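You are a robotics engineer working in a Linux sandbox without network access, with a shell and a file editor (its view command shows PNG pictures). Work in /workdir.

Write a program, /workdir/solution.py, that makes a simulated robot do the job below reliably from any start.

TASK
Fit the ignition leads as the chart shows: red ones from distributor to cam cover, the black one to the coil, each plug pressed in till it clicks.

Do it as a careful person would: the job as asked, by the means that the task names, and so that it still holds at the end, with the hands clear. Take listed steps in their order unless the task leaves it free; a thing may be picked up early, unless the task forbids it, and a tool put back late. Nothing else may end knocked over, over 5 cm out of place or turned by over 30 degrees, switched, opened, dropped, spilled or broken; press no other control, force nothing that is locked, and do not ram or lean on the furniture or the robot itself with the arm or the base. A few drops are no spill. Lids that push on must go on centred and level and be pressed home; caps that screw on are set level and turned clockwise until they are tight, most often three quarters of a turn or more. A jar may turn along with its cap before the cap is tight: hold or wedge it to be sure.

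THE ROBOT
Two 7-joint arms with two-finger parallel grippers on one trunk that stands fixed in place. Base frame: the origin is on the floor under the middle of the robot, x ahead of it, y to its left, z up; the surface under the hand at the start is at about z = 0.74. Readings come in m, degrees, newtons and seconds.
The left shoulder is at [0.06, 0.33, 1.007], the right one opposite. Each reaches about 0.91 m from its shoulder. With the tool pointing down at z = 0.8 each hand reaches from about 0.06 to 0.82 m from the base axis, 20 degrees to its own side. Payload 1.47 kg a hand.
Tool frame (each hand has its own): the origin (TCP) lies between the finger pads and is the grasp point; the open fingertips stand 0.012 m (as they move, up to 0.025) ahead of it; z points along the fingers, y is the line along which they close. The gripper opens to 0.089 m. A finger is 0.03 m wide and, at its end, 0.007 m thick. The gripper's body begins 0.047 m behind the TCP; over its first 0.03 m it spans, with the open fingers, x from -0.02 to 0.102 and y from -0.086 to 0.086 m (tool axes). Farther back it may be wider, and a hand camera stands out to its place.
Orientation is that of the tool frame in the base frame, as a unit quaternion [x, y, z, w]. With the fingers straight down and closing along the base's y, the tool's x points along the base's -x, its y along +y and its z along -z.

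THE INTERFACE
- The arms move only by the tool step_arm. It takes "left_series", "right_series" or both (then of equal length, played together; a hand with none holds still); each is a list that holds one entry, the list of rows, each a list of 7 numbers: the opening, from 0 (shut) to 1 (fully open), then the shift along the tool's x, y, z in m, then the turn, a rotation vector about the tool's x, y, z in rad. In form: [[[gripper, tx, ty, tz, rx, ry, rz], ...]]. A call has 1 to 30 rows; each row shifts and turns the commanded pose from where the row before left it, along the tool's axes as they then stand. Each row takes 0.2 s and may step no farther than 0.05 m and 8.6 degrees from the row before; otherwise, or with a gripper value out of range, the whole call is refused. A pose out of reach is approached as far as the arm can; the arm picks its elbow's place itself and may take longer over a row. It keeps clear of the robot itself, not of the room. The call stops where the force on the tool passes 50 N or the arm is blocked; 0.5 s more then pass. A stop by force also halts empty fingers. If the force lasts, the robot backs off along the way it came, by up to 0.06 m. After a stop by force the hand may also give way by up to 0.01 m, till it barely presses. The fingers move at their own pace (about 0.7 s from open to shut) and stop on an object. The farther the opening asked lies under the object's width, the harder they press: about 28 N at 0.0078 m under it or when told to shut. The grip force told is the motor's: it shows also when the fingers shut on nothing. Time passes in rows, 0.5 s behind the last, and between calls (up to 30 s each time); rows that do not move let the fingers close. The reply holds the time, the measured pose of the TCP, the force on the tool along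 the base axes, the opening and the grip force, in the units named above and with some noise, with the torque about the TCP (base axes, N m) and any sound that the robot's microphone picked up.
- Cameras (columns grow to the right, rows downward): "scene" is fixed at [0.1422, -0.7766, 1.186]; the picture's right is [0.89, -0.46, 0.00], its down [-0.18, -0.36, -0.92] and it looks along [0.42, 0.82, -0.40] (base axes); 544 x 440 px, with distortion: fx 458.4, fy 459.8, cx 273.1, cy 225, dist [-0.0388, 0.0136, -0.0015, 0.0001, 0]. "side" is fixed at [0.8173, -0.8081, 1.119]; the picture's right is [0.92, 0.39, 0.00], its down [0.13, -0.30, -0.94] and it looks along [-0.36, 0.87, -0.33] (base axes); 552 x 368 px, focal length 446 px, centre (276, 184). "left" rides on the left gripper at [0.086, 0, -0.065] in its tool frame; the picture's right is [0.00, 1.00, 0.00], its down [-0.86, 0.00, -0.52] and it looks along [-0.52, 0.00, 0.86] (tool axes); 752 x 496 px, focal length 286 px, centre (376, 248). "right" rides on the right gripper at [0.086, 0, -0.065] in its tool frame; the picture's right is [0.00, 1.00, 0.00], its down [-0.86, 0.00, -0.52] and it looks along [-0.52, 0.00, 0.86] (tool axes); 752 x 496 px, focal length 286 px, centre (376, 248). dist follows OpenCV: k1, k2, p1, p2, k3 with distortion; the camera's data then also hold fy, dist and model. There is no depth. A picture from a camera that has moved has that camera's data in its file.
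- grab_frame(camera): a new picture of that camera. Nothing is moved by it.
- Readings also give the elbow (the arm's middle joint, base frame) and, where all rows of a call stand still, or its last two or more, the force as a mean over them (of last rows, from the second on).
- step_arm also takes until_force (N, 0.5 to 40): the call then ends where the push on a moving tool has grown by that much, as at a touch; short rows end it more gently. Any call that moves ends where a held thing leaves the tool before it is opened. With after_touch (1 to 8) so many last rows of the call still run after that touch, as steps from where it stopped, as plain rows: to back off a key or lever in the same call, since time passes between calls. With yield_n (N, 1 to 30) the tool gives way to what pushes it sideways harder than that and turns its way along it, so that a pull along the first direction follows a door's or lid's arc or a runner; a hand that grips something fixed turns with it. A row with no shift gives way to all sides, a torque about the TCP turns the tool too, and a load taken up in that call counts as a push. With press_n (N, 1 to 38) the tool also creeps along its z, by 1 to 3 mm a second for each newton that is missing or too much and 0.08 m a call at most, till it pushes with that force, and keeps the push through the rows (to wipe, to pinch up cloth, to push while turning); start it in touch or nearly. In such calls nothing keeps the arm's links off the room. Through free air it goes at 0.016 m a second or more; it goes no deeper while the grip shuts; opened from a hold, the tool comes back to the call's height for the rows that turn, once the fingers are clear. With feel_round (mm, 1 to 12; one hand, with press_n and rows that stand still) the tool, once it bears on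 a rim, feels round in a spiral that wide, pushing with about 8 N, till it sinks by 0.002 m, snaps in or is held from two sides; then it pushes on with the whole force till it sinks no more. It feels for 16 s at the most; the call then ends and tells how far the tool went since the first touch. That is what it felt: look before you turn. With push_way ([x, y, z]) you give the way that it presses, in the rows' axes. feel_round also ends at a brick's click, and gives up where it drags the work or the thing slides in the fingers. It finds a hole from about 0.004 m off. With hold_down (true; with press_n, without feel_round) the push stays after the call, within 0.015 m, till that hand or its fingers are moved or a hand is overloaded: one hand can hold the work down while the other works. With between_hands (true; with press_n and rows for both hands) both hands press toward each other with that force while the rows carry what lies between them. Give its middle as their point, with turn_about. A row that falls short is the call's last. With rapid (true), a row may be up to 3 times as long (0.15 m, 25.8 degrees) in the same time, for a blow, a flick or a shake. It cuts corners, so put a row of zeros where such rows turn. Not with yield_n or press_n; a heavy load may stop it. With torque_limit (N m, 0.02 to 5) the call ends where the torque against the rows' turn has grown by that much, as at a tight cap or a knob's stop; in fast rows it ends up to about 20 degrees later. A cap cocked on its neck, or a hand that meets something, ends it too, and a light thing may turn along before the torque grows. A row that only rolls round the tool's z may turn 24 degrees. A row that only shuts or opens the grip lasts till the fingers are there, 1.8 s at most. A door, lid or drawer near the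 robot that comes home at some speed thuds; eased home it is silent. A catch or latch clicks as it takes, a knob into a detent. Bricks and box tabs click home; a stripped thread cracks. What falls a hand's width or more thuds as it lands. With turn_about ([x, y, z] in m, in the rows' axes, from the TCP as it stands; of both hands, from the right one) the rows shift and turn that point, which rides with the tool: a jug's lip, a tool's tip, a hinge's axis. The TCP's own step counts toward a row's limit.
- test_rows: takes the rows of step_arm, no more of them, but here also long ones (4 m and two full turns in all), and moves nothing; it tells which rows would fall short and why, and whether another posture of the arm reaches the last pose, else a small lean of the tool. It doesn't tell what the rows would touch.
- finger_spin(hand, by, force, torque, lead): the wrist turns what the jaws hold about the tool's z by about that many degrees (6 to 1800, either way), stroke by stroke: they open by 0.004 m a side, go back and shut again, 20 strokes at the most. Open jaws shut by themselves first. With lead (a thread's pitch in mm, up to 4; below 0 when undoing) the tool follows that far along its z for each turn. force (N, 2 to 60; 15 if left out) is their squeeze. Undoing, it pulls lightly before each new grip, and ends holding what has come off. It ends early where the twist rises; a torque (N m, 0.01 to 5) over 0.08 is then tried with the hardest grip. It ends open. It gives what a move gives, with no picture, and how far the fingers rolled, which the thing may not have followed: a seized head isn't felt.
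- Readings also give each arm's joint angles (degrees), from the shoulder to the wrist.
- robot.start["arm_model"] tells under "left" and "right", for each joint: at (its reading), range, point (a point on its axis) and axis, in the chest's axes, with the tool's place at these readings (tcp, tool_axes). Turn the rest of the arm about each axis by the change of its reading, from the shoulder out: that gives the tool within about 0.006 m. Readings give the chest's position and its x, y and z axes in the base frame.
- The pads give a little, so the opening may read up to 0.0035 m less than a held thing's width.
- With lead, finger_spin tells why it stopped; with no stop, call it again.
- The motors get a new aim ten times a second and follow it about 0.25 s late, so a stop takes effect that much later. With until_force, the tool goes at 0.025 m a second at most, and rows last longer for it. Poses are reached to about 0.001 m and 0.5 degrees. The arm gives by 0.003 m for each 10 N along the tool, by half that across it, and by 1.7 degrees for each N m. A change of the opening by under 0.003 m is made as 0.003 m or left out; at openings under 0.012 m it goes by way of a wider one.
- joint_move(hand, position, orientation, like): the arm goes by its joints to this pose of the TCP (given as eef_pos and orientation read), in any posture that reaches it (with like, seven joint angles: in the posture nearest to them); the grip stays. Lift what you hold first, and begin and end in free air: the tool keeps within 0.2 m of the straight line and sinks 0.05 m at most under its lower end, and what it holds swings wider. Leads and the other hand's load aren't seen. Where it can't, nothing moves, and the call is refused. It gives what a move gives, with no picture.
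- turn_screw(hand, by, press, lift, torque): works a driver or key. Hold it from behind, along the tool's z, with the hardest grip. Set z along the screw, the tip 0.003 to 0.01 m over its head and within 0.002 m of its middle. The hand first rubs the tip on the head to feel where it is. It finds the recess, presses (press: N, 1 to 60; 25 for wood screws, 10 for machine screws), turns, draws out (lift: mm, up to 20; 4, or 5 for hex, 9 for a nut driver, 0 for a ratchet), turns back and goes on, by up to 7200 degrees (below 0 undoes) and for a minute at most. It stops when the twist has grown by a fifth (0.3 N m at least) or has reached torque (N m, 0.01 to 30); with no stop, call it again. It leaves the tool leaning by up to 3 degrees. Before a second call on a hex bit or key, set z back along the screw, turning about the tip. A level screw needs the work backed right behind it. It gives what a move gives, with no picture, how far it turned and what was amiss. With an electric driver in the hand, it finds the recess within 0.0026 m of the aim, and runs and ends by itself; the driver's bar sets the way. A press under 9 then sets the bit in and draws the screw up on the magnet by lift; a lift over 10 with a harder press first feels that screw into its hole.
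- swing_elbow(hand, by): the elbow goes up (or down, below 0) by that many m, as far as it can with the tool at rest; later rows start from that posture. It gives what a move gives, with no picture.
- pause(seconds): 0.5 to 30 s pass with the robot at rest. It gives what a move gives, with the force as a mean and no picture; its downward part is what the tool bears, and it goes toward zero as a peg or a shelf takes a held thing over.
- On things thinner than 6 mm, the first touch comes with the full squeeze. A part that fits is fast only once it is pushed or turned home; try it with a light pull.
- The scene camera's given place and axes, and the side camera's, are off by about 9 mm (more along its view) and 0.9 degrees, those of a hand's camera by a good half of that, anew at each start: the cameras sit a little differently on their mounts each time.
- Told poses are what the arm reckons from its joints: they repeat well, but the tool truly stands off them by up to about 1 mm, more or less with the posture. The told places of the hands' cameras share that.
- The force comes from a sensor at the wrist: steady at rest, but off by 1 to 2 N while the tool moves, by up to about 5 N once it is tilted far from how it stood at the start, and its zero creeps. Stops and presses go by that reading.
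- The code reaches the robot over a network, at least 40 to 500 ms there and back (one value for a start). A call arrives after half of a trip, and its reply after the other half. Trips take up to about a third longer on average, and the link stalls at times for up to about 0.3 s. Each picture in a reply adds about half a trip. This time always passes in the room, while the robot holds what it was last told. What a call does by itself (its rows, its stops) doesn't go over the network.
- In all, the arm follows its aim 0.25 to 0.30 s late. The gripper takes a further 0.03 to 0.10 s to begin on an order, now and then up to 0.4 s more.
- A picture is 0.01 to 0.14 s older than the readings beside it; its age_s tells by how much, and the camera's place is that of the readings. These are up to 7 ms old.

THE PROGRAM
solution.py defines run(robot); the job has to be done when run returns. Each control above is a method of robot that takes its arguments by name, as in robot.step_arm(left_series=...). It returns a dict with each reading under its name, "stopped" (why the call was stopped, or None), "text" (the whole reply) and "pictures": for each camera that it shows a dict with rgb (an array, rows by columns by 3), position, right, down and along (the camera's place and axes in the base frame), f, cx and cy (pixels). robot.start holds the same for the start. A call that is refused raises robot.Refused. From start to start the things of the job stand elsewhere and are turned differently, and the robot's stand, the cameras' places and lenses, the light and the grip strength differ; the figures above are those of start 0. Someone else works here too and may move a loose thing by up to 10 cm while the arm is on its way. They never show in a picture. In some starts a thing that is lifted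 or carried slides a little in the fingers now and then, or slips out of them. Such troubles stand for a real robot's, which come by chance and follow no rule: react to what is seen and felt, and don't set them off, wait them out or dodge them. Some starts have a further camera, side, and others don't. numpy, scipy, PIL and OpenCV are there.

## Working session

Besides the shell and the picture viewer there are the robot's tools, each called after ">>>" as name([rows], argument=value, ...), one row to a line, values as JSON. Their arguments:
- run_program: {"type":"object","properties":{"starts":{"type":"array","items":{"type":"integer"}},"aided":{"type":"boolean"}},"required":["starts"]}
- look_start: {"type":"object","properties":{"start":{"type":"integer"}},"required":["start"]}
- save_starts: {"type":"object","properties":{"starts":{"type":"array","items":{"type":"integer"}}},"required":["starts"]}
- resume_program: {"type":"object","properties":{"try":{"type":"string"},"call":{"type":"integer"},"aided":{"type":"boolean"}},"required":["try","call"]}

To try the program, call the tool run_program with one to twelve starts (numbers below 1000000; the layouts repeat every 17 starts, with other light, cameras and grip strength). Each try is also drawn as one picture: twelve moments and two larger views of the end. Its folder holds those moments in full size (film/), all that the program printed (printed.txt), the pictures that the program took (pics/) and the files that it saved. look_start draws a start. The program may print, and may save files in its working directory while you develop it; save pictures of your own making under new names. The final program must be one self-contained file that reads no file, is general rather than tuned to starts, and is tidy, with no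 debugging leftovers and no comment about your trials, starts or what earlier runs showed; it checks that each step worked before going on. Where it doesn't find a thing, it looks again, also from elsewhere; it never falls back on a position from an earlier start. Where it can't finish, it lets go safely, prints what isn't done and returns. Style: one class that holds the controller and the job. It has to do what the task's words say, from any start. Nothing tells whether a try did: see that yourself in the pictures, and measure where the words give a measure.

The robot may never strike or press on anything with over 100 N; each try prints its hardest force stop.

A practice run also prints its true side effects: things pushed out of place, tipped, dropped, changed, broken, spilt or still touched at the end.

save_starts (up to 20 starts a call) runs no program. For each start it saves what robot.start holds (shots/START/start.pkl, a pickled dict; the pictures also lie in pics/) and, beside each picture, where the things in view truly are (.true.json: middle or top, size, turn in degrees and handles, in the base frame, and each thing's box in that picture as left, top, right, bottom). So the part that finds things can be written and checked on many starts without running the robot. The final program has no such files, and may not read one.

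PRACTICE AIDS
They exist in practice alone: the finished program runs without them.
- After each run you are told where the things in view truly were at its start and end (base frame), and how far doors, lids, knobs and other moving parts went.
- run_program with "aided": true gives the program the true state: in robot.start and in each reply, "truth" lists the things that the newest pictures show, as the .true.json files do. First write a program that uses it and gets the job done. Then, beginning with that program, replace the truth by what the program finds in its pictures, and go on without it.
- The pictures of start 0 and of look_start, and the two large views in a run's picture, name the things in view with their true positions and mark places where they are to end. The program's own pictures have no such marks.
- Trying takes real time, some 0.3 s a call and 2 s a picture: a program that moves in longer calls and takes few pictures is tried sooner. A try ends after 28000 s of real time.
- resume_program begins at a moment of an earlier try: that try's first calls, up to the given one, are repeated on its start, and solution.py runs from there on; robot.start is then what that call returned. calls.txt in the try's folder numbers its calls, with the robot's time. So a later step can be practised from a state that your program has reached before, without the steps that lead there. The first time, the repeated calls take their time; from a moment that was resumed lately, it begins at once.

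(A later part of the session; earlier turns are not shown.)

```bash
cd /workdir && cat build.sh && wc -l src/* && cat src/00_head* src/10_kin* src/20_move*
```

```text
#!/bin/bash
# usage: build.sh [dev main file]; without one, the final program
cd /workdir
if [ -n "$1" ]; then cat $(ls src/[0-8]*.py) dev/wrap.py "$@" > solution.py; else cat src/*.py > solution.py; fi
python3 -m py_compile solution.py && wc -l solution.py
  170 src/00_head.py
  156 src/10_kin.py
  153 src/20_move.py
  173 src/30_sockets.py
   57 src/35_survey.py
  156 src/40_leads.py
  207 src/50_drag.py
  135 src/60_insert.py
  260 src/70_job.py
    4 src/90_run.py
 1471 total
"""Fit five ignition leads with two arms.

Words used throughout:
  plug   shoulder (centre of the boot's front face), axis (toward the pin) and colour
  slant  angle between the fingers and the perpendicular to the plug's axis
  row    the line of cam cover, distributor and coil; the lane is the strip of bench behind it
"""
import itertools
from types import SimpleNamespace as Record

import cv2
import numpy as np
from scipy import ndimage
from scipy.optimize import least_squares
from scipy.spatial.transform import Rotation

UP = np.array([0.0, 0.0, 1.0])
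SIDE = {"left": 1, "right": -1}
OTHER = {"left": "right", "right": "left"}

# Gripper and hand camera, in the tool frame.
FULL_OPENING = 0.089
FINGER_TIP = 0.0245
FINGER_HALF_WIDTH = 0.015
CAMERA_PLACE = np.array([0.086, 0.0, -0.065])
CAMERA_AXES = Rotation.from_matrix([[0, -0.857, -0.515], [1, 0, 0], [0, -0.515, 0.857]]).as_matrix()

# Sizes of the parts.
BENCH = 0.74
SOCKET_HEIGHT = 0.10
TOWER_CIRCLE = 0.031
COVER_PITCH = 0.08
PIN_LENGTH, PIN_RADIUS = 0.014, 0.0035
BOOT_LENGTH, BOOT_RADIUS, BOOT_STRAIGHT, BOOT_END_RADIUS = 0.036, 0.008, 0.024, 0.0052
LEAD_LENGTH = {"red": 0.625, "black": 0.365}
ARCH_HEIGHT = {"red": 0.25, "black": 0.16}
CHART_WIDTH, CHART_HEIGHT = 0.42, 0.33

# Use of the bench: leads wait in the yard, to the right of LANE_END, with their near plugs between these two y.
LANE_END = -0.36
YARD_DEPTHS = (-0.54, -0.41)
YARD_PITCH = 0.065
# How far a laid-out lead's left plug lies left of the distributor, and how far the lane is moved back for each new try.
LANE_GOAL = {"red": 0.44, "black": 0.31}
LANE_SHIFTS = (0.0, 0.025, 0.0, 0.04, -0.015, 0.025)
DRAG_HEIGHT = 0.022
DRAG_STEP, STEPS_PER_LOOK = 0.025, 5
HOVER = 0.045
LOOK_OPENING = 0.04
ARM_MARGIN, TRAVEL_GAP = 0.016, 0.014

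# Grips for dragging: distance behind the shoulder, opening, height of the fingertips, slants, yaws and cost.
# The later ones are for crowded plugs: they pass over a cord beside the boot, or take the pin.
DRAG_GRIPS = ((0.014, 0.027, 0.0, (40, 20, 0, 55), (0, -20, 20, -40, 40), 0.0),
              (0.022, 0.027, 0.0, (40, 20, 0, 55), (0, -20, 20, -40, 40), 0.2),
              (0.012, 0.021, 0.0, (40, 20, 0, 55), (0,), 0.5),
              (-0.005, 0.024, 0.0, (0,), (0,), 0.3),
              (0.012, 0.024, 0.0072, (0,), (0,), 0.4),
              (-0.005, 0.024, 0.0072, (0,), (0,), 0.6),
              (0.028, 0.024, 0.0072, (0,), (0,), 0.7),
              (-0.018, 0.0125, 0.0, (0,), (0,), 0.6),
              (-0.018, 0.0125, 0.0072, (0,), (0,), 0.9))

# Where the pin is tried, in mm toward the hand and across. The cord's spring tips the pin a little toward the hand.
PROBES = ((-1, 0), (-3.2, 0), (1.2, 0), (-1, 1.9), (-1, -1.9), (-5.4, 0), (3.4, 0), (-3.2, 2), (-3.2, -2), (1.2, 2), (1.2, -2))

# The chart: seen from above, the towers follow the yellow band clockwise in this order.
FIRING_ORDER = (1, 3, 4, 2)
# Each lead with the socket that each hand fills. The hands come from behind the row, so the front towers go first.
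LEADS = (("red", {"right": "T1", "left": "S1"}), ("red", {"right": "T2", "left": "S2"}),
         ("black", {"left": "C", "right": "coil"}),
         ("red", {"right": "T3", "left": "S3"}), ("red", {"right": "T4", "left": "S4"}))


def unit(v):
    v = np.asarray(v, float)
    return v / np.linalg.norm(v, axis=-1, keepdims=True)


def turn(vector):
    """Rotation matrix of a rotation vector."""
    return cv2.Rodrigues(np.asarray(vector, float))[0]


def turn_vector(matrix):
    return cv2.Rodrigues(np.ascontiguousarray(matrix))[0].ravel()


def heading(degrees):
    """Level unit vector at that angle from the base's x."""
    angle = np.radians(degrees)
    return np.stack([np.cos(angle), np.sin(angle), np.zeros_like(angle)], -1)


def bearing(way):
    return np.degrees(np.arctan2(way[1], way[0]))


def dip(way):
    """Angle by which a unit vector points down."""
    return -np.degrees(np.arcsin(way[2]))


def box_distance(points, centre, half):
    over = np.abs(points - centre) - half
    return np.linalg.norm(np.maximum(over, 0), axis=-1) + np.minimum(over.max(-1), 0)


def post_distance(points, top, radius):
    """Distance to an upright cylinder that stands on the bench."""
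    over = np.stack([np.linalg.norm(points[..., :2] - top[:2], axis=-1) - radius, points[..., 2] - top[2]], -1)
    return np.linalg.norm(np.maximum(over, 0), axis=-1) + np.minimum(over.max(-1), 0)


def plane_grid(x_range, y_range, z, step):
    x, y = np.meshgrid(np.arange(*x_range, step), np.arange(*y_range, step), indexing="ij")
    return np.stack([x, y, np.full_like(x, z)], -1)


def project(view, points):
    local = (np.asarray(points) - view.place) @ view.axes
    return view.centre + view.f * local[..., :2] / np.maximum(local[..., 2:], 1e-3)


def sample(view, image, points, outside=0.0):
    """Values of an image of that view where the points in space appear."""
    pixels = project(view, points).astype(np.float32)
    flat = pixels.reshape(-1, 2)
    flat = np.vstack([flat, np.zeros((-len(flat) % 1024, 2), np.float32)]).reshape(-1, 1024, 2)
    values = cv2.remap(image, flat, None, cv2.INTER_LINEAR, borderValue=(outside,) * 4)
    values = values.reshape(-1, *image.shape[2:])[:pixels.size // 2]
    return values.reshape(pixels.shape[:-1] + image.shape[2:])


def look_pose(eye, target, fingers_side):
    """Tool pose that puts its camera at eye, facing target, with the fingers to that side of the picture."""
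    along = unit(np.subtract(target, eye))
    down = unit(fingers_side - along * np.dot(along, fingers_side))
    axes = np.column_stack([np.cross(down, along), down, along]) @ CAMERA_AXES.T
    return eye - axes @ CAMERA_PLACE, axes


def grip_axes(axis, back, slant):
    """Tool axes for a plug along axis, with the hand on its back side and the camera toward the pin."""
    back = unit(back - axis * np.dot(axis, back))
    sin, cos = np.sin(np.radians(slant)), np.cos(np.radians(slant))
    x, z = axis * cos + back * sin, axis * sin - back * cos
    return np.column_stack([x, np.cross(z, x), z])


class LeadFitter:
    def __init__(self, robot):
        self.robot = robot
        self.state = robot.start
        self.arms = {hand: self.arm_model(hand) for hand in SIDE}
        self.opening = {hand: min(self.state[hand + "_opening"], FULL_OPENING) for hand in SIDE}
        self.aim = {hand: self.pose(hand) for hand in SIDE}
        self.camera_error = {hand: np.zeros(6) for hand in SIDE}
        self.probe_bias = {hand: np.zeros(2) for hand in SIDE}
        self.sockets = {}
        self.wood = {hand: (0.08, 0.14) for hand in SIDE}
        self.chart = None
        self.fitted = []
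        self.misses = []
        self.trail = []
        self.lane_shift = 0.0
        self.snagged = False
        self.held = {}
        self.clicks = 0

    # ------------------------------------------------------------------ arm model and clearance

    def arm_model(self, hand):
        model = self.state["arm_model"][hand]
        axes, origin = np.array(self.state["chest axes"]).T, np.array(self.state["chest position"])
        return Record(at=np.radians(model["at"]), limits=np.radians(model["range"]),
                      points=np.array(model["point"]) @ axes.T + origin,
                      axes=unit(np.array(model["axis"]) @ axes.T), tcp=axes @ model["tcp"] + origin,
                      tool=Rotation.from_matrix(axes @ np.array(model["tool_axes"]).T).as_matrix())

    def forward(self, hand, joints):
        """Tool place and axes, and each joint's point and axis."""
        arm = self.arms[hand]
        rotation, shift = np.eye(3), np.zeros(3)
        points, axes = np.empty((7, 3)), np.empty((7, 3))
        for i in range(7):
            points[i], axes[i] = rotation @ arm.points[i] + shift, rotation @ arm.axes[i]
            rotation = rotation @ turn(arm.axes[i] * (joints[i] - arm.at[i]))
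            shift = points[i] - rotation @ arm.points[i]
        return rotation @ arm.tcp + shift, rotation @ arm.tool, points, axes

    def inverse(self, hand, place, axes, joints):
        """Joint angles near the given ones that reach the pose with the elbow up and not stretched, or None."""
        low, high = (self.arms[hand].limits + np.radians([10, -10])).T
        low[3] = np.radians(38)
        joints = np.clip(joints, low, high)
        for _ in range(40):
            at, tool, points, turns = self.forward(hand, joints)
            error = np.r_[place - at, 0.25 * turn_vector(axes @ tool.T)]
            if np.linalg.norm(error) < 5e-4:
                return joints
            jacobian = np.vstack([np.cross(turns, at - points).T, 0.25 * turns.T])
            jacobian[:, 2] *= 0.3
            step = jacobian.T @ np.linalg.solve(jacobian @ jacobian.T + 1e-4 * np.eye(6), error)
            step[2] *= 0.3
            joints = np.clip(joints + step * min(1.0, 0.5 / np.abs(step).max()), low, high)
        return None

    def posture(self, hand, place, axes):
        """The upright posture in which all of the job is done, for that pose, or None."""
        shoulder = self.arms[hand].points[0]
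        wrist = place - 0.25 * axes[:, 2] - shoulder
        if np.linalg.norm(wrist) > 0.73:
            return None
        joints = np.radians([0.0, 15, 0, 100, 0, 95, 0])
        joints[0] = np.arctan2(wrist[1], wrist[0]) * np.sign(self.arms[hand].axes[0][2])
        _, tool, _, turns = self.forward(hand, joints)
        swing = turn(np.cross(tool[:, 2], axes[:, 2])) @ tool[:, 0]
        joints[6] = np.arctan2(np.cross(swing, axes[:, 0]) @ axes[:, 2], swing @ axes[:, 0])
        joints[6] *= np.sign(turns[6] @ tool[:, 2])
        joints = self.inverse(hand, place, axes, joints)
        if joints is None or abs(joints[2]) > np.radians(45) or abs(joints[4]) > np.radians(110):
            return None
        return joints

    @staticmethod
    def hand_shape(opening):
        """Spheres (x, y, z, radius) in the tool frame that stand for the gripper; the first 8 are the fingertips."""
        inner, tip = opening / 2, FINGER_TIP - 1.6 * opening ** 2 + 0.0004
        knuckle = 0.046 + 0.37 * opening
        half = [(x, inner + y, tip, 0.0) for x in (-FINGER_HALF_WIDTH, FINGER_HALF_WIDTH) for y in (0.0, 0.006)]
        half += [(x, inner + 0.007, z, 0.0) for x in (-FINGER_HALF_WIDTH, FINGER_HALF_WIDTH) for z in (0.01, -0.012)]
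        half += [(0, inner + 0.005, 0.006, 0.009), (0, inner + 0.008, -0.018, 0.01),
                 (0, (inner + 0.008 + knuckle) / 2, -0.031, 0.009), (0, knuckle, -0.044, 0.009),
                 (0, 0.032, -0.068, 0.025), (0, 0.025, -0.105, 0.032), (0, 0.012, -0.145, 0.039)]
        spheres = [(x, sign * y, z, r) for x, y, z, r in half for sign in (-1, 1)]
        spheres += [(0, 0, -0.068, 0.025), (0, 0, -0.19, 0.042), (0, 0, -0.245, 0.048), (-0.046, 0, -0.095, 0.017),
                    (-0.046, 0, -0.113, 0.017), (0.097, 0, -0.084, 0.022), (0.062, 0, -0.11, 0.01)]
        return np.array(spheres)

    def fixtures(self):
        """The cam cover, the feet of distributor and coil as boxes (middle, half sizes), and the rest as posts."""
        cover, towers, coil = (self.sockets["S1"] + self.sockets["S4"]) / 2, self.sockets["C"], self.sockets["coil"]
        boxes = [(cover - (0.008, 0, 0.058), (0.057, 0.167, 0.05)), (cover - (0.008, 0, 0.086), (0.067, 0.177, 0.014)),
                 (towers - 0.096 * UP, (0.038, 0.065, 0.004)), (coil - 0.096 * UP, (0.03, 0.048, 0.004))]
        posts = [(towers - 0.018 * UP, 0.046), (coil - 0.018 * UP, 0.026)]
        posts += [(top, 0.016 if name[0] == "S" else 0.0095) for name, top in self.sockets.items()]
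        posts += [(self.sockets[name] + BOOT_LENGTH * UP, BOOT_RADIUS) for _, ends in self.fitted for name in ends.values()]
        return boxes, posts

    def room_distance(self, points):
        """Distance from points to the fixtures, the chart and the wall beside the cam cover."""
        if not self.sockets:
            return np.full(len(points), 1.0)
        boxes, posts = self.fixtures()
        wall = self.sockets["S1"][1] + 0.205
        parts = [box_distance(points, *box) for box in boxes] + [post_distance(points, *post) for post in posts]
        parts += [wall - points[:, 1], box_distance(points, (0.3, wall, 1.01), (1.0, 0.05, 0.025))]
        if self.chart is not None:
            parts.append(self.chart_distance(points))
        return np.min(parts, axis=0)

    def chart_distance(self, points):
        """The chart leans back from the front edge of its foot."""
        chart = self.chart
        offset = points - chart.middle
        ahead = offset @ chart.facing + np.interp(offset[:, 2], (0.0, 0.01, 0.056, CHART_HEIGHT), (0.0, 0.005, 0.005, 0.115))
        beside = np.abs(offset @ np.cross(UP, chart.facing)) - CHART_WIDTH / 2 - 0.005
        over = np.stack([ahead, beside, offset[:, 2] - CHART_HEIGHT], -1)
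        return np.linalg.norm(np.maximum(over, 0), axis=-1) + np.minimum(over.max(-1), 0)

    def arch_distance(self, points):
        """Distance from points to the space that the cords of the fitted leads arch through."""
        gaps = np.full(len(points), 1.0)
        for colour, ends in self.fitted:
            one, other = (self.sockets[name] for name in ends.values())
            half = np.abs(one - other) / 2 + (0.005, 0.01, ARCH_HEIGHT[colour] / 2)
            gaps = np.minimum(gaps, box_distance(points, (one + other) / 2 + half[2] * UP, half))
        return gaps

    def hand_clearance(self, place, axes, opening):
        """Least gap between the gripper and the room or the fitted leads; the fingers may touch the bench."""
        shape = self.hand_shape(opening)
        points = place + shape[:, :3] @ axes.T
        gaps = np.minimum(self.room_distance(points), self.arch_distance(points)) - shape[:, 3]
        body = shape[:, 2] < -0.02
        return min(gaps.min(), (points[body, 2] - shape[body, 3]).min() - BENCH)

    def hands_gap(self, hand, place, axes):
        """Least gap between the gripper at that pose and the other one where it stands."""
        shape, (other_place, other_axes) = self.hand_shape(LOOK_OPENING), self.aim[OTHER[hand]]
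        own, other = place + shape[:, :3] @ axes.T, other_place + shape[:, :3] @ other_axes.T
        return (np.linalg.norm(own[:, None] - other, axis=-1) - shape[:, 3:] - shape[:, 3]).min()

    def arm_shape(self, hand, joints):
        """Spheres (x, y, z, radius) for elbow, forearm and wrist; the wrist's housing stands out to the arm's own side."""
        _, _, points, axes = self.forward(hand, joints)
        elbow, wrist, back, out = points[3], points[4], SIDE[hand] * axes[4], SIDE[hand] * axes[5]
        spheres = [(*elbow, 0.08), (*(wrist + 0.3 * back), 0.06)]
        spheres += [(*(elbow + (wrist - elbow) * share), 0.055) for share in (0.2, 0.4, 0.6)]
        spheres += [(*(wrist + behind * back + aside * out), 0.046)
                    for behind, aside in ((0.2, 0), (0.14, 0), (0.07, 0), (0, 0), (0.1, 0.05), (0.05, 0.06), (0, 0.06))]
        return np.array(spheres)

    def arm_clearance(self, hand, joints):
        spheres = self.arm_shape(hand, joints)
        return (np.minimum(self.room_distance(spheres[:, :3]), spheres[:, 2] - BENCH) - spheres[:, 3]).min() - ARM_MARGIN

    def room_gap(self, hand, place, axes, joints):
        """Least gap between gripper or arm and what doesn't give way."""
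        shape = self.hand_shape(self.opening[hand])
        return min((self.room_distance(place + shape[:, :3] @ axes.T) - shape[:, 3]).min(),
                   self.arm_clearance(hand, joints) + ARM_MARGIN)

    def arch_touch(self, hand, joints):
        """How far the forearm dips into the arches, which give way to it."""
        spheres = self.arm_shape(hand, joints)[1:]
        return max((spheres[:, 3] - self.arch_distance(spheres[:, :3])).max(), 0.0)

    def usable(self, hand, place, axes, opening, gap):
        """The posture for a pose that is in reach and that far clear of the room, or None."""
        if self.hand_clearance(place, axes, opening) < gap:
            return None
        joints = self.posture(hand, place, axes)
        return joints if joints is not None and self.arm_clearance(hand, joints) > 0 else None

    # ------------------------------------------------------------------ motion

    def pose(self, hand):
        return (np.array(self.state[hand + "_eef_pos"]),
                Rotation.from_quat(self.state[hand + "_orientation"]).as_matrix())

    def joints(self, hand):
        return np.radians(self.state[hand + "_joint angles"])

    def force(self, hand):
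        return np.array(self.state[hand + "_force"])

    def take_reply(self, reply):
        self.state = reply
        heard = " ".join(line for line in reply["text"].split("\n") if line.startswith("heard"))
        self.clicks += "snap" in heard or "click" in heard

    @staticmethod
    def between(start, end, step, angle, count=1):
        """At least count poses along the straight way from start to end, at most step m and angle degrees apart."""
        swing = turn_vector(start[1].T @ end[1])
        count = max(np.linalg.norm(end[0] - start[0]) / step, np.degrees(np.linalg.norm(swing)) / angle, count)
        shares = np.linspace(0, 1, int(np.ceil(count)) + 1)[1:]
        return [(start[0] + (end[0] - start[0]) * k, start[1] @ turn(swing * k)) for k in shares]

    def play(self, stops, step=0.035, angle=7.0, **options):
        """Run one or both tools through stops, each a pose per hand. False if that ended early; a blocked arm backs off."""
        begun = {hand: self.aim[hand] for hand in stops[0]}
        if self.run_rows(stops, step, angle, options):
            return True
        if "blocked" in str(self.state["stopped"]):
            self.run_rows([{hand: self.between(self.aim[hand], begun[hand], 0.03, 10)[0] for hand in begun}], step, angle, {})
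        return False

    def run_rows(self, stops, step, angle, options):
        last = {hand: self.aim[hand] for hand in stops[0]}
        rows = {hand: [] for hand in last}
        for stop in stops:
            count = max(len(self.between(last[hand], stop[hand], step, angle)) for hand in last)
            for hand in last:
                for place, axes in self.between(last[hand], stop[hand], step, angle, count):
                    shift, swing = last[hand][1].T @ (place - last[hand][0]), turn_vector(last[hand][1].T @ axes)
                    rows[hand].append([self.opening[hand] / FULL_OPENING, *shift.tolist(), *swing.tolist()])
                    last[hand] = place, axes
        for first in range(0, max(map(len, rows.values())), 30):
            series = {hand + "_series": [rows[hand][first:first + 30]] for hand in rows}
            self.take_reply(self.robot.step_arm(**series, **options))
            if self.state["stopped"] or "out of reach" in self.state["text"]:
                self.aim.update({hand: self.pose(hand) for hand in last})
                return False
        self.aim.update(last)
        return True

    def follow(self, hand, poses, **options):
        return self.play([{hand: pose} for pose in poses], **options)

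    def shift(self, hand, by, **options):
        place, axes = self.aim[hand]
        return self.follow(hand, [(place + by, axes)], **options)

    def settle(self, hand, place, axes, tolerance=0.0005):
        """Go to a pose and trim what is left between the aim and the reading."""
        self.follow(hand, [(place, axes)], step=0.02)
        for _ in range(3):
            at, tool = self.pose(hand)
            if np.linalg.norm(at - place) < tolerance:
                break
            self.follow(hand, [(self.aim[hand][0] + place - at, axes @ tool.T @ self.aim[hand][1])])
            if np.linalg.norm(self.aim[hand][0] - place) > 0.003:
                break

    def set_opening(self, hand, width):
        self.opening[hand] = width
        self.follow(hand, [self.aim[hand]])
        return self.state[hand + "_opening"]

    def swing_to(self, hand, place, axes, joints):
        """Joint move, which also puts the elbow back into its upright posture."""
        self.take_reply(self.robot.joint_move(hand=hand, position=place.tolist(), like=np.degrees(joints).tolist(),
                                              orientation=Rotation.from_matrix(axes).as_quat().tolist()))
        self.aim[hand] = self.pose(hand) if self.state["stopped"] else (place, axes)
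        return not self.state["stopped"]

    def joint_clearance(self, hand, start, end):
        """Least gap to room and arches while the arm goes by its joints between two postures; None if it could strike."""
        least, gaps = 1.0, []
        for share in np.linspace(0, 1, 20):
            joints = start + (end - start) * share
            place, axes = self.forward(hand, joints)[:2]
            gaps.append(self.room_gap(hand, place, axes, joints))
            least = min(least, gaps[-1], self.hand_clearance(place, axes, self.opening[hand]), place[2] - BENCH - 0.04)
        return least if min(gaps) > min(gaps[0], gaps[-1], TRAVEL_GAP) - 0.002 else None

    def way_up(self, hand, place, axes, joints, level):
        """Top and posture of a free, straight way from a pose up to a level, or None. Under the sill it leans off the wall."""
        if level <= place[2]:
            return place, joints
        least = min(self.room_gap(hand, place, axes, joints), TRAVEL_GAP) - 0.002
        for aside in (0.0, 0.06, 0.12):
            top, posture = np.array([place[0], place[1] - aside, level]), joints
            for pose in self.between((place, axes), (top, axes), 0.02, 10):
                posture = self.inverse(hand, *pose, posture)
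                if posture is None:
                    return None
                if self.room_gap(hand, *pose, posture) < least:
                    break
            else:
                return top, posture
        return None

    def plan_travel(self, hand, place, axes):
        """The lowest clear way to a pose, as the tops of the ways up and down and the posture at the latter, or None."""
        best, most, posture = None, -1.0, self.posture(hand, place, axes)
        for level in () if posture is None else (0.0, 0.87, 0.92, 0.97, 1.03, 1.1, 1.18):
            up = self.way_up(hand, *self.aim[hand], self.joints(hand), level)
            down = up and self.way_up(hand, place, axes, posture, level)
            end = down and self.posture(hand, down[0], axes)
            gap = None if end is None else self.joint_clearance(hand, up[1], end)
            if gap is not None and min(gap, 0.03) > most + 0.003:
                best, most = (up[0], down[0], end), gap
            if most > 0.027:
                break
        return best

    def travel(self, hand, place, axes):
        """Take the empty hand to a pose: up, across by the joints, and down. False if that didn't work."""
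        plan, (here, tool) = self.plan_travel(hand, place, axes), self.aim[hand]
        if plan is None:
            return False
        over_here, over_there, joints = plan
        if over_here[2] > here[2] and not self.follow(hand, [(over_here, tool)], step=0.02):
            return False
        try:
            arrived = self.swing_to(hand, over_there, axes, joints)
        except self.robot.Refused:
            return False
        return arrived and (over_there[2] == place[2] or self.follow(hand, [(place, axes)], step=0.02))

    def look(self, hand, eye, target, fingers_side):
        """Picture from there, or None if the hand can't get there."""
        place, axes = look_pose(np.asarray(eye, float), target, np.asarray(fingers_side, float))
        if self.usable(hand, place, axes, self.opening[hand], 0.015) is None or not self.travel(hand, place, axes):
            return None
        return self.picture(hand)

    def look_down(self, hand, x, y, height):
        """Picture straight down on the bench; the hand stays nearer the robot where it has to."""
        for back in (0.0, 0.05, 0.1, 0.15):
            view = self.look(hand, (x - back, y, BENCH + height), (x - back / 3, y, BENCH), (-1, 0, 0))
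            if view is not None:
                return view
        return None
```

```bash
cd /workdir && cat dev/wrap.py dev/m_a.py && cat dev/t23.py && ls runs | tail -30
```

```text
# ======================= development only =======================
import pickle, time, os, sys, traceback
np.set_printoptions(precision=4, suppress=True, linewidth=220)
_log = []
def print(*a):
    if not _log: _log.append(open('log.txt', 'w', buffering=1))
    _log[0].write(' '.join(map(str, a)) + '\n')
class Proxy:
    def __init__(s, r, F):
        s.r = r; s.F = F; s.start = r.start; s.Refused = r.Refused; s.n = 0
    def __getattr__(s, k):
        f = getattr(s.r, k)
        def g(**a):
            s.n += 1
            if time.time() - T0 > LIMIT * 60: raise TimeoutError('dev limit')
            try:
                out = f(**a)
            except s.r.Refused as e:
                print('   REFUSED', k, e); raise
            if 'truth' in out: s.F.truth = out['truth']
            if k != 'grab_frame':
                extra = [l[:200] for l in out['text'].split('\n') if not l.startswith(('left_', 'right_', 'chest', 'time', 'left joints', 'right joints'))]
                if 'as much as was asked' in str(out['stopped']) and a.get('until_force', 0) < 6: pass
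                elif out['stopped'] or extra: print(f'   [{s.n} t={out["time"]}] {k}', out['stopped'], extra)
            return out
        return g
class Dev(LeadFitter):
    def __init__(s, robot):
        s.truth = robot.start.get('truth'); s.npic = 0; s.tag = ''
        found = None
        if robot.start['time'] > 0:
            import glob
            for p in sorted(glob.glob('/workdir/runs/*/ckpt_*.pkl')):
                d = pickle.load(open(p, 'rb'))
                if abs(d.get('time', -9) - robot.start['time']) < 0.11 and all(np.linalg.norm(d['at'][h] - robot.start[h + '_eef_pos']) < 0.001 for h in SIDE): found = p
            found = found or RESUME
            s.arm_model = lambda hand: None
        LeadFitter.__init__(s, Proxy(robot, s))
        s.stage = ''
        if found:
            del s.arm_model
            s.load(found); s.stage = found.split('ckpt_')[1][:-4]; print('resumed', found)
    def log(s, *a): print(f'[{s.robot.n} t={s.state["time"]:.0f}]', *a)
    def picture(s, hand):
        v = LeadFitter.picture(s, hand); s.npic += 1
        d = dict(vars(v)); d['rgb'] = v.rgb.astype(np.uint8); d['truth'] = s.truth; d['tag'] = s.tag
        d['pose'] = s.pose(hand); d['held'] = s.held.get(hand); d['caller'] = [f.name for f in traceback.extract_stack()[-6:-1]]
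        pickle.dump(d, open(f'view_{s.npic:03d}.pkl', 'wb'))
        cv2.imwrite(f'view_{s.npic:03d}.png', d['rgb'][..., ::-1])
        v.number = s.npic; s.log('pic', s.npic, hand, s.tag)
        return v
    def shot(s, cam, name):
        cv2.imwrite(f'{name}_{cam}.png', s.robot.grab_frame(camera=cam)['pictures'][cam]['rgb'][..., ::-1])
    def film(s, name):
        s.nfilm = getattr(s, 'nfilm', 0) + 1
        for cam in FILM:
            try: s.shot(cam, f'f{s.nfilm:02d}_{name}')
            except s.robot.Refused: pass
    def calibrate(s, hand, views):
        t = time.time(); seen = LeadFitter.calibrate(s, hand, views)
        s.log('calib', hand, len(views), s.camera_error[hand] * 1000, len(seen), 'cpu', round(time.time() - t, 1))
        return seen
    def run_rows(s, stops, step, angle, options):
        names = [f.name for f in traceback.extract_stack()[-8:-1]]
        if s.sockets and not {'insert', 'withdraw'} & set(names):
            for hand in stops[0]:
                last, j, worst = s.aim[hand], s.joints(hand), (1, None)
                for stop in stops:
                    for pose in s.between(last, stop[hand], 0.02, 6):
                        k = s.inverse(hand, *pose, j); j = j if k is None else k
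                        worst = min(worst, (s.room_gap(hand, *pose, j), pose[0]), key=lambda w: w[0])
                    last = stop[hand]
                if worst[0] < 0.004: s.log('NEAR', hand, round(worst[0] * 1000, 1), worst[1].round(3), [n for n in names if n not in ('play', 'follow')][-4:])
        return LeadFitter.run_rows(s, stops, step, angle, options)
    def travel(s, hand, place, axes):
        ok = LeadFitter.travel(s, hand, place, axes)
        if not ok or VERBOSE: s.log('travel', hand, place, ok, np.degrees(s.joints(hand)).round(0), ((s.pose(hand)[0] - place) * 1000).round(1))
        return ok
    def save(s, name):
        d = {k: v for k, v in vars(s).items() if k not in ('robot', 'state')}; d['calls'] = s.robot.n; d['time'] = s.state['time']; d['at'] = {h: s.pose(h)[0] for h in SIDE}
        pickle.dump(d, open(f'ckpt_{name}.pkl', 'wb')); s.log('CHECKPOINT', name, 'calls', s.robot.n)
    def load(s, path):
        d = pickle.load(open(path, 'rb')); s.robot.n = d.pop('calls'); vars(s).update(d)
    def shut_on(s, hand, grip):
        want = grip.place.copy(); r = LeadFitter.shut_on(s, hand, grip)
        s.log('take', hand, r, want, 'dz', round((grip.place[2] - want[2]) * 1000, 1), 'open', round(grip.opening, 4), 'lift', grip.lift, 'lean', round(90 - dip(grip.axes[:, 2])), 'cost', round(float(getattr(grip, 'cost', 0)), 2), '->', s.state[hand + '_opening'])
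        return r
    def approach(s, hand, plug, plan):
        r = LeadFitter.approach(s, hand, plug, plan)
        s.log('approach', hand, plug.colour, plug.shoulder[:2], r and f'moved {np.linalg.norm(r[0].shoulder - plug.shoulder) * 1000:.0f}')
        return r
    def drag(s, hand, plug, route, gently=False, watched=False):
        s.log('DRAG', sys._getframe(1).f_code.co_name, sys._getframe(2).f_code.co_name, hand, plug.colour, plug.shoulder[:2].round(2), '->', np.round(route[-1][0][:2], 2))
        r = LeadFitter.drag(s, hand, plug, route, gently, watched)
        if not r: s.log('DRAG failed')
        else: s.log('  laid', r.shoulder[:2].round(2))
        return r
    @staticmethod
    def brief(plugs): return [(plug.colour[0], *plug.shoulder[:2].round(2).tolist(), round(bearing(plug.axis))) for plug in plugs]
    def scan(s, thorough):
        r = LeadFitter.scan(s, thorough); s.log('scan', s.brief(r)); return r
    def left_plugs(s):
        r = LeadFitter.left_plugs(s); s.log('  watch', s.pose('right')[0][:2].round(2), s.brief(r)); return r
    def best_drag(s, options):
        r = LeadFitter.best_drag(s, options)
        if options: s.log('options' if r else 'NO GRIP', [(o[0], o[1].shoulder[:2].round(3).tolist()) for o in options])
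        return r
    def measure_tilt(s, hand, plug):
        r = LeadFitter.measure_tilt(s, hand, plug); s.log('tilt', hand, r.shoulder, round(dip(r.axis), 1), round(bearing(r.axis)), len(r.views)); return r
    def seat(s, hand, name):
        s.log('seat', name); return LeadFitter.seat(s, hand, name)
    def press_home(s, hand, level):
        r = LeadFitter.press_home(s, hand, level); s.log('probe', r, 'depth', round((level - s.pose(hand)[0][2]) * 1000, 1)); return r
    def take_both_ends(s, colour, afresh):
        r = LeadFitter.take_both_ends(s, colour, afresh)
        if r: s.save('both%d' % len(s.fitted))
        return r
    def fit_lead(s, colour, ends, afresh):
        r = LeadFitter.fit_lead(s, colour, ends, afresh)
        if r: s.save(ends['left'])
        else: s.log('FAILED TRY', ends, list(s.held)); s.film('failed')
        return r
    def survey(s):
        if not s.stage: LeadFitter.survey(s); s.save('survey')
    def empty_sockets(s):
        r = LeadFitter.empty_sockets(s); s.log('EMPTY', r); return r
    def let_go(s, hand, opening, away=UP):
        s.log('let go', hand, s.pose(hand)[0], 'opening', s.state[hand + '_opening'])
        LeadFitter.let_go(s, hand, opening, away)
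VERBOSE = False
T0 = time.time(); LIMIT = 90
RESUME = None
FILM = ('scene',)
def run(robot):
    try:
        Dev(robot).work()
    except Exception:
        print(traceback.format_exc())
import re,sys,glob,ast,numpy as np
for d in sorted(glob.glob(f'runs/{sys.argv[1]}_start*')):
    out=[];n=0
    for l in open(d+'/log.txt'):
        if 'DRAG failed' in l: out.append('!')
        elif 'NO GRIP' in l: out.append('?')
        elif 'DRAG' in l:
            y=float(l.split('->')[1].strip(' []\n').split()[1]); 
            out.append('b' if 'take_back' in l else 'part' if ' part ' in l else 'stir' if 'stir' in l else 'L' if ' left ' in l else 'P' if y<-0.6 else 'F' if y>0 else 'tail')
        elif 'CHECKPOINT S' in l or 'CHECKPOINT C' in l: out.append('|')
        elif 'FAILED TRY' in l: out.append('XX')
        elif 'probe False' in l: out.append('.')
        elif 'thud' in l: out.append('THUD')
        elif 'heard: pop' in l: out.append('POP')
        elif 'left the tool' in l: out.append('SLIP')
        elif 'Stopped' in l or 'Not fitted' in l or 'All five' in l or 'Error' in l: out.append(l.strip()[:60])
    print(d[-7:],' '.join(out))
019_start75
020_start1020
020_start1021
020_start1022
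020_start1023
020_start1024
020_start1025
020_start1026
020_start1027
020_start1028
020_start1029
020_start1030
020_start1031
021_start1033
022_start1032
022_start1034
022_start1035
022_start1036
022_start1039
022_start1040
022_start1043
022_start1044
022_start1048
022_start1050
022_start1051
022_start1053
023_start1039
024_start1039
025_start1039
026_start1039
```

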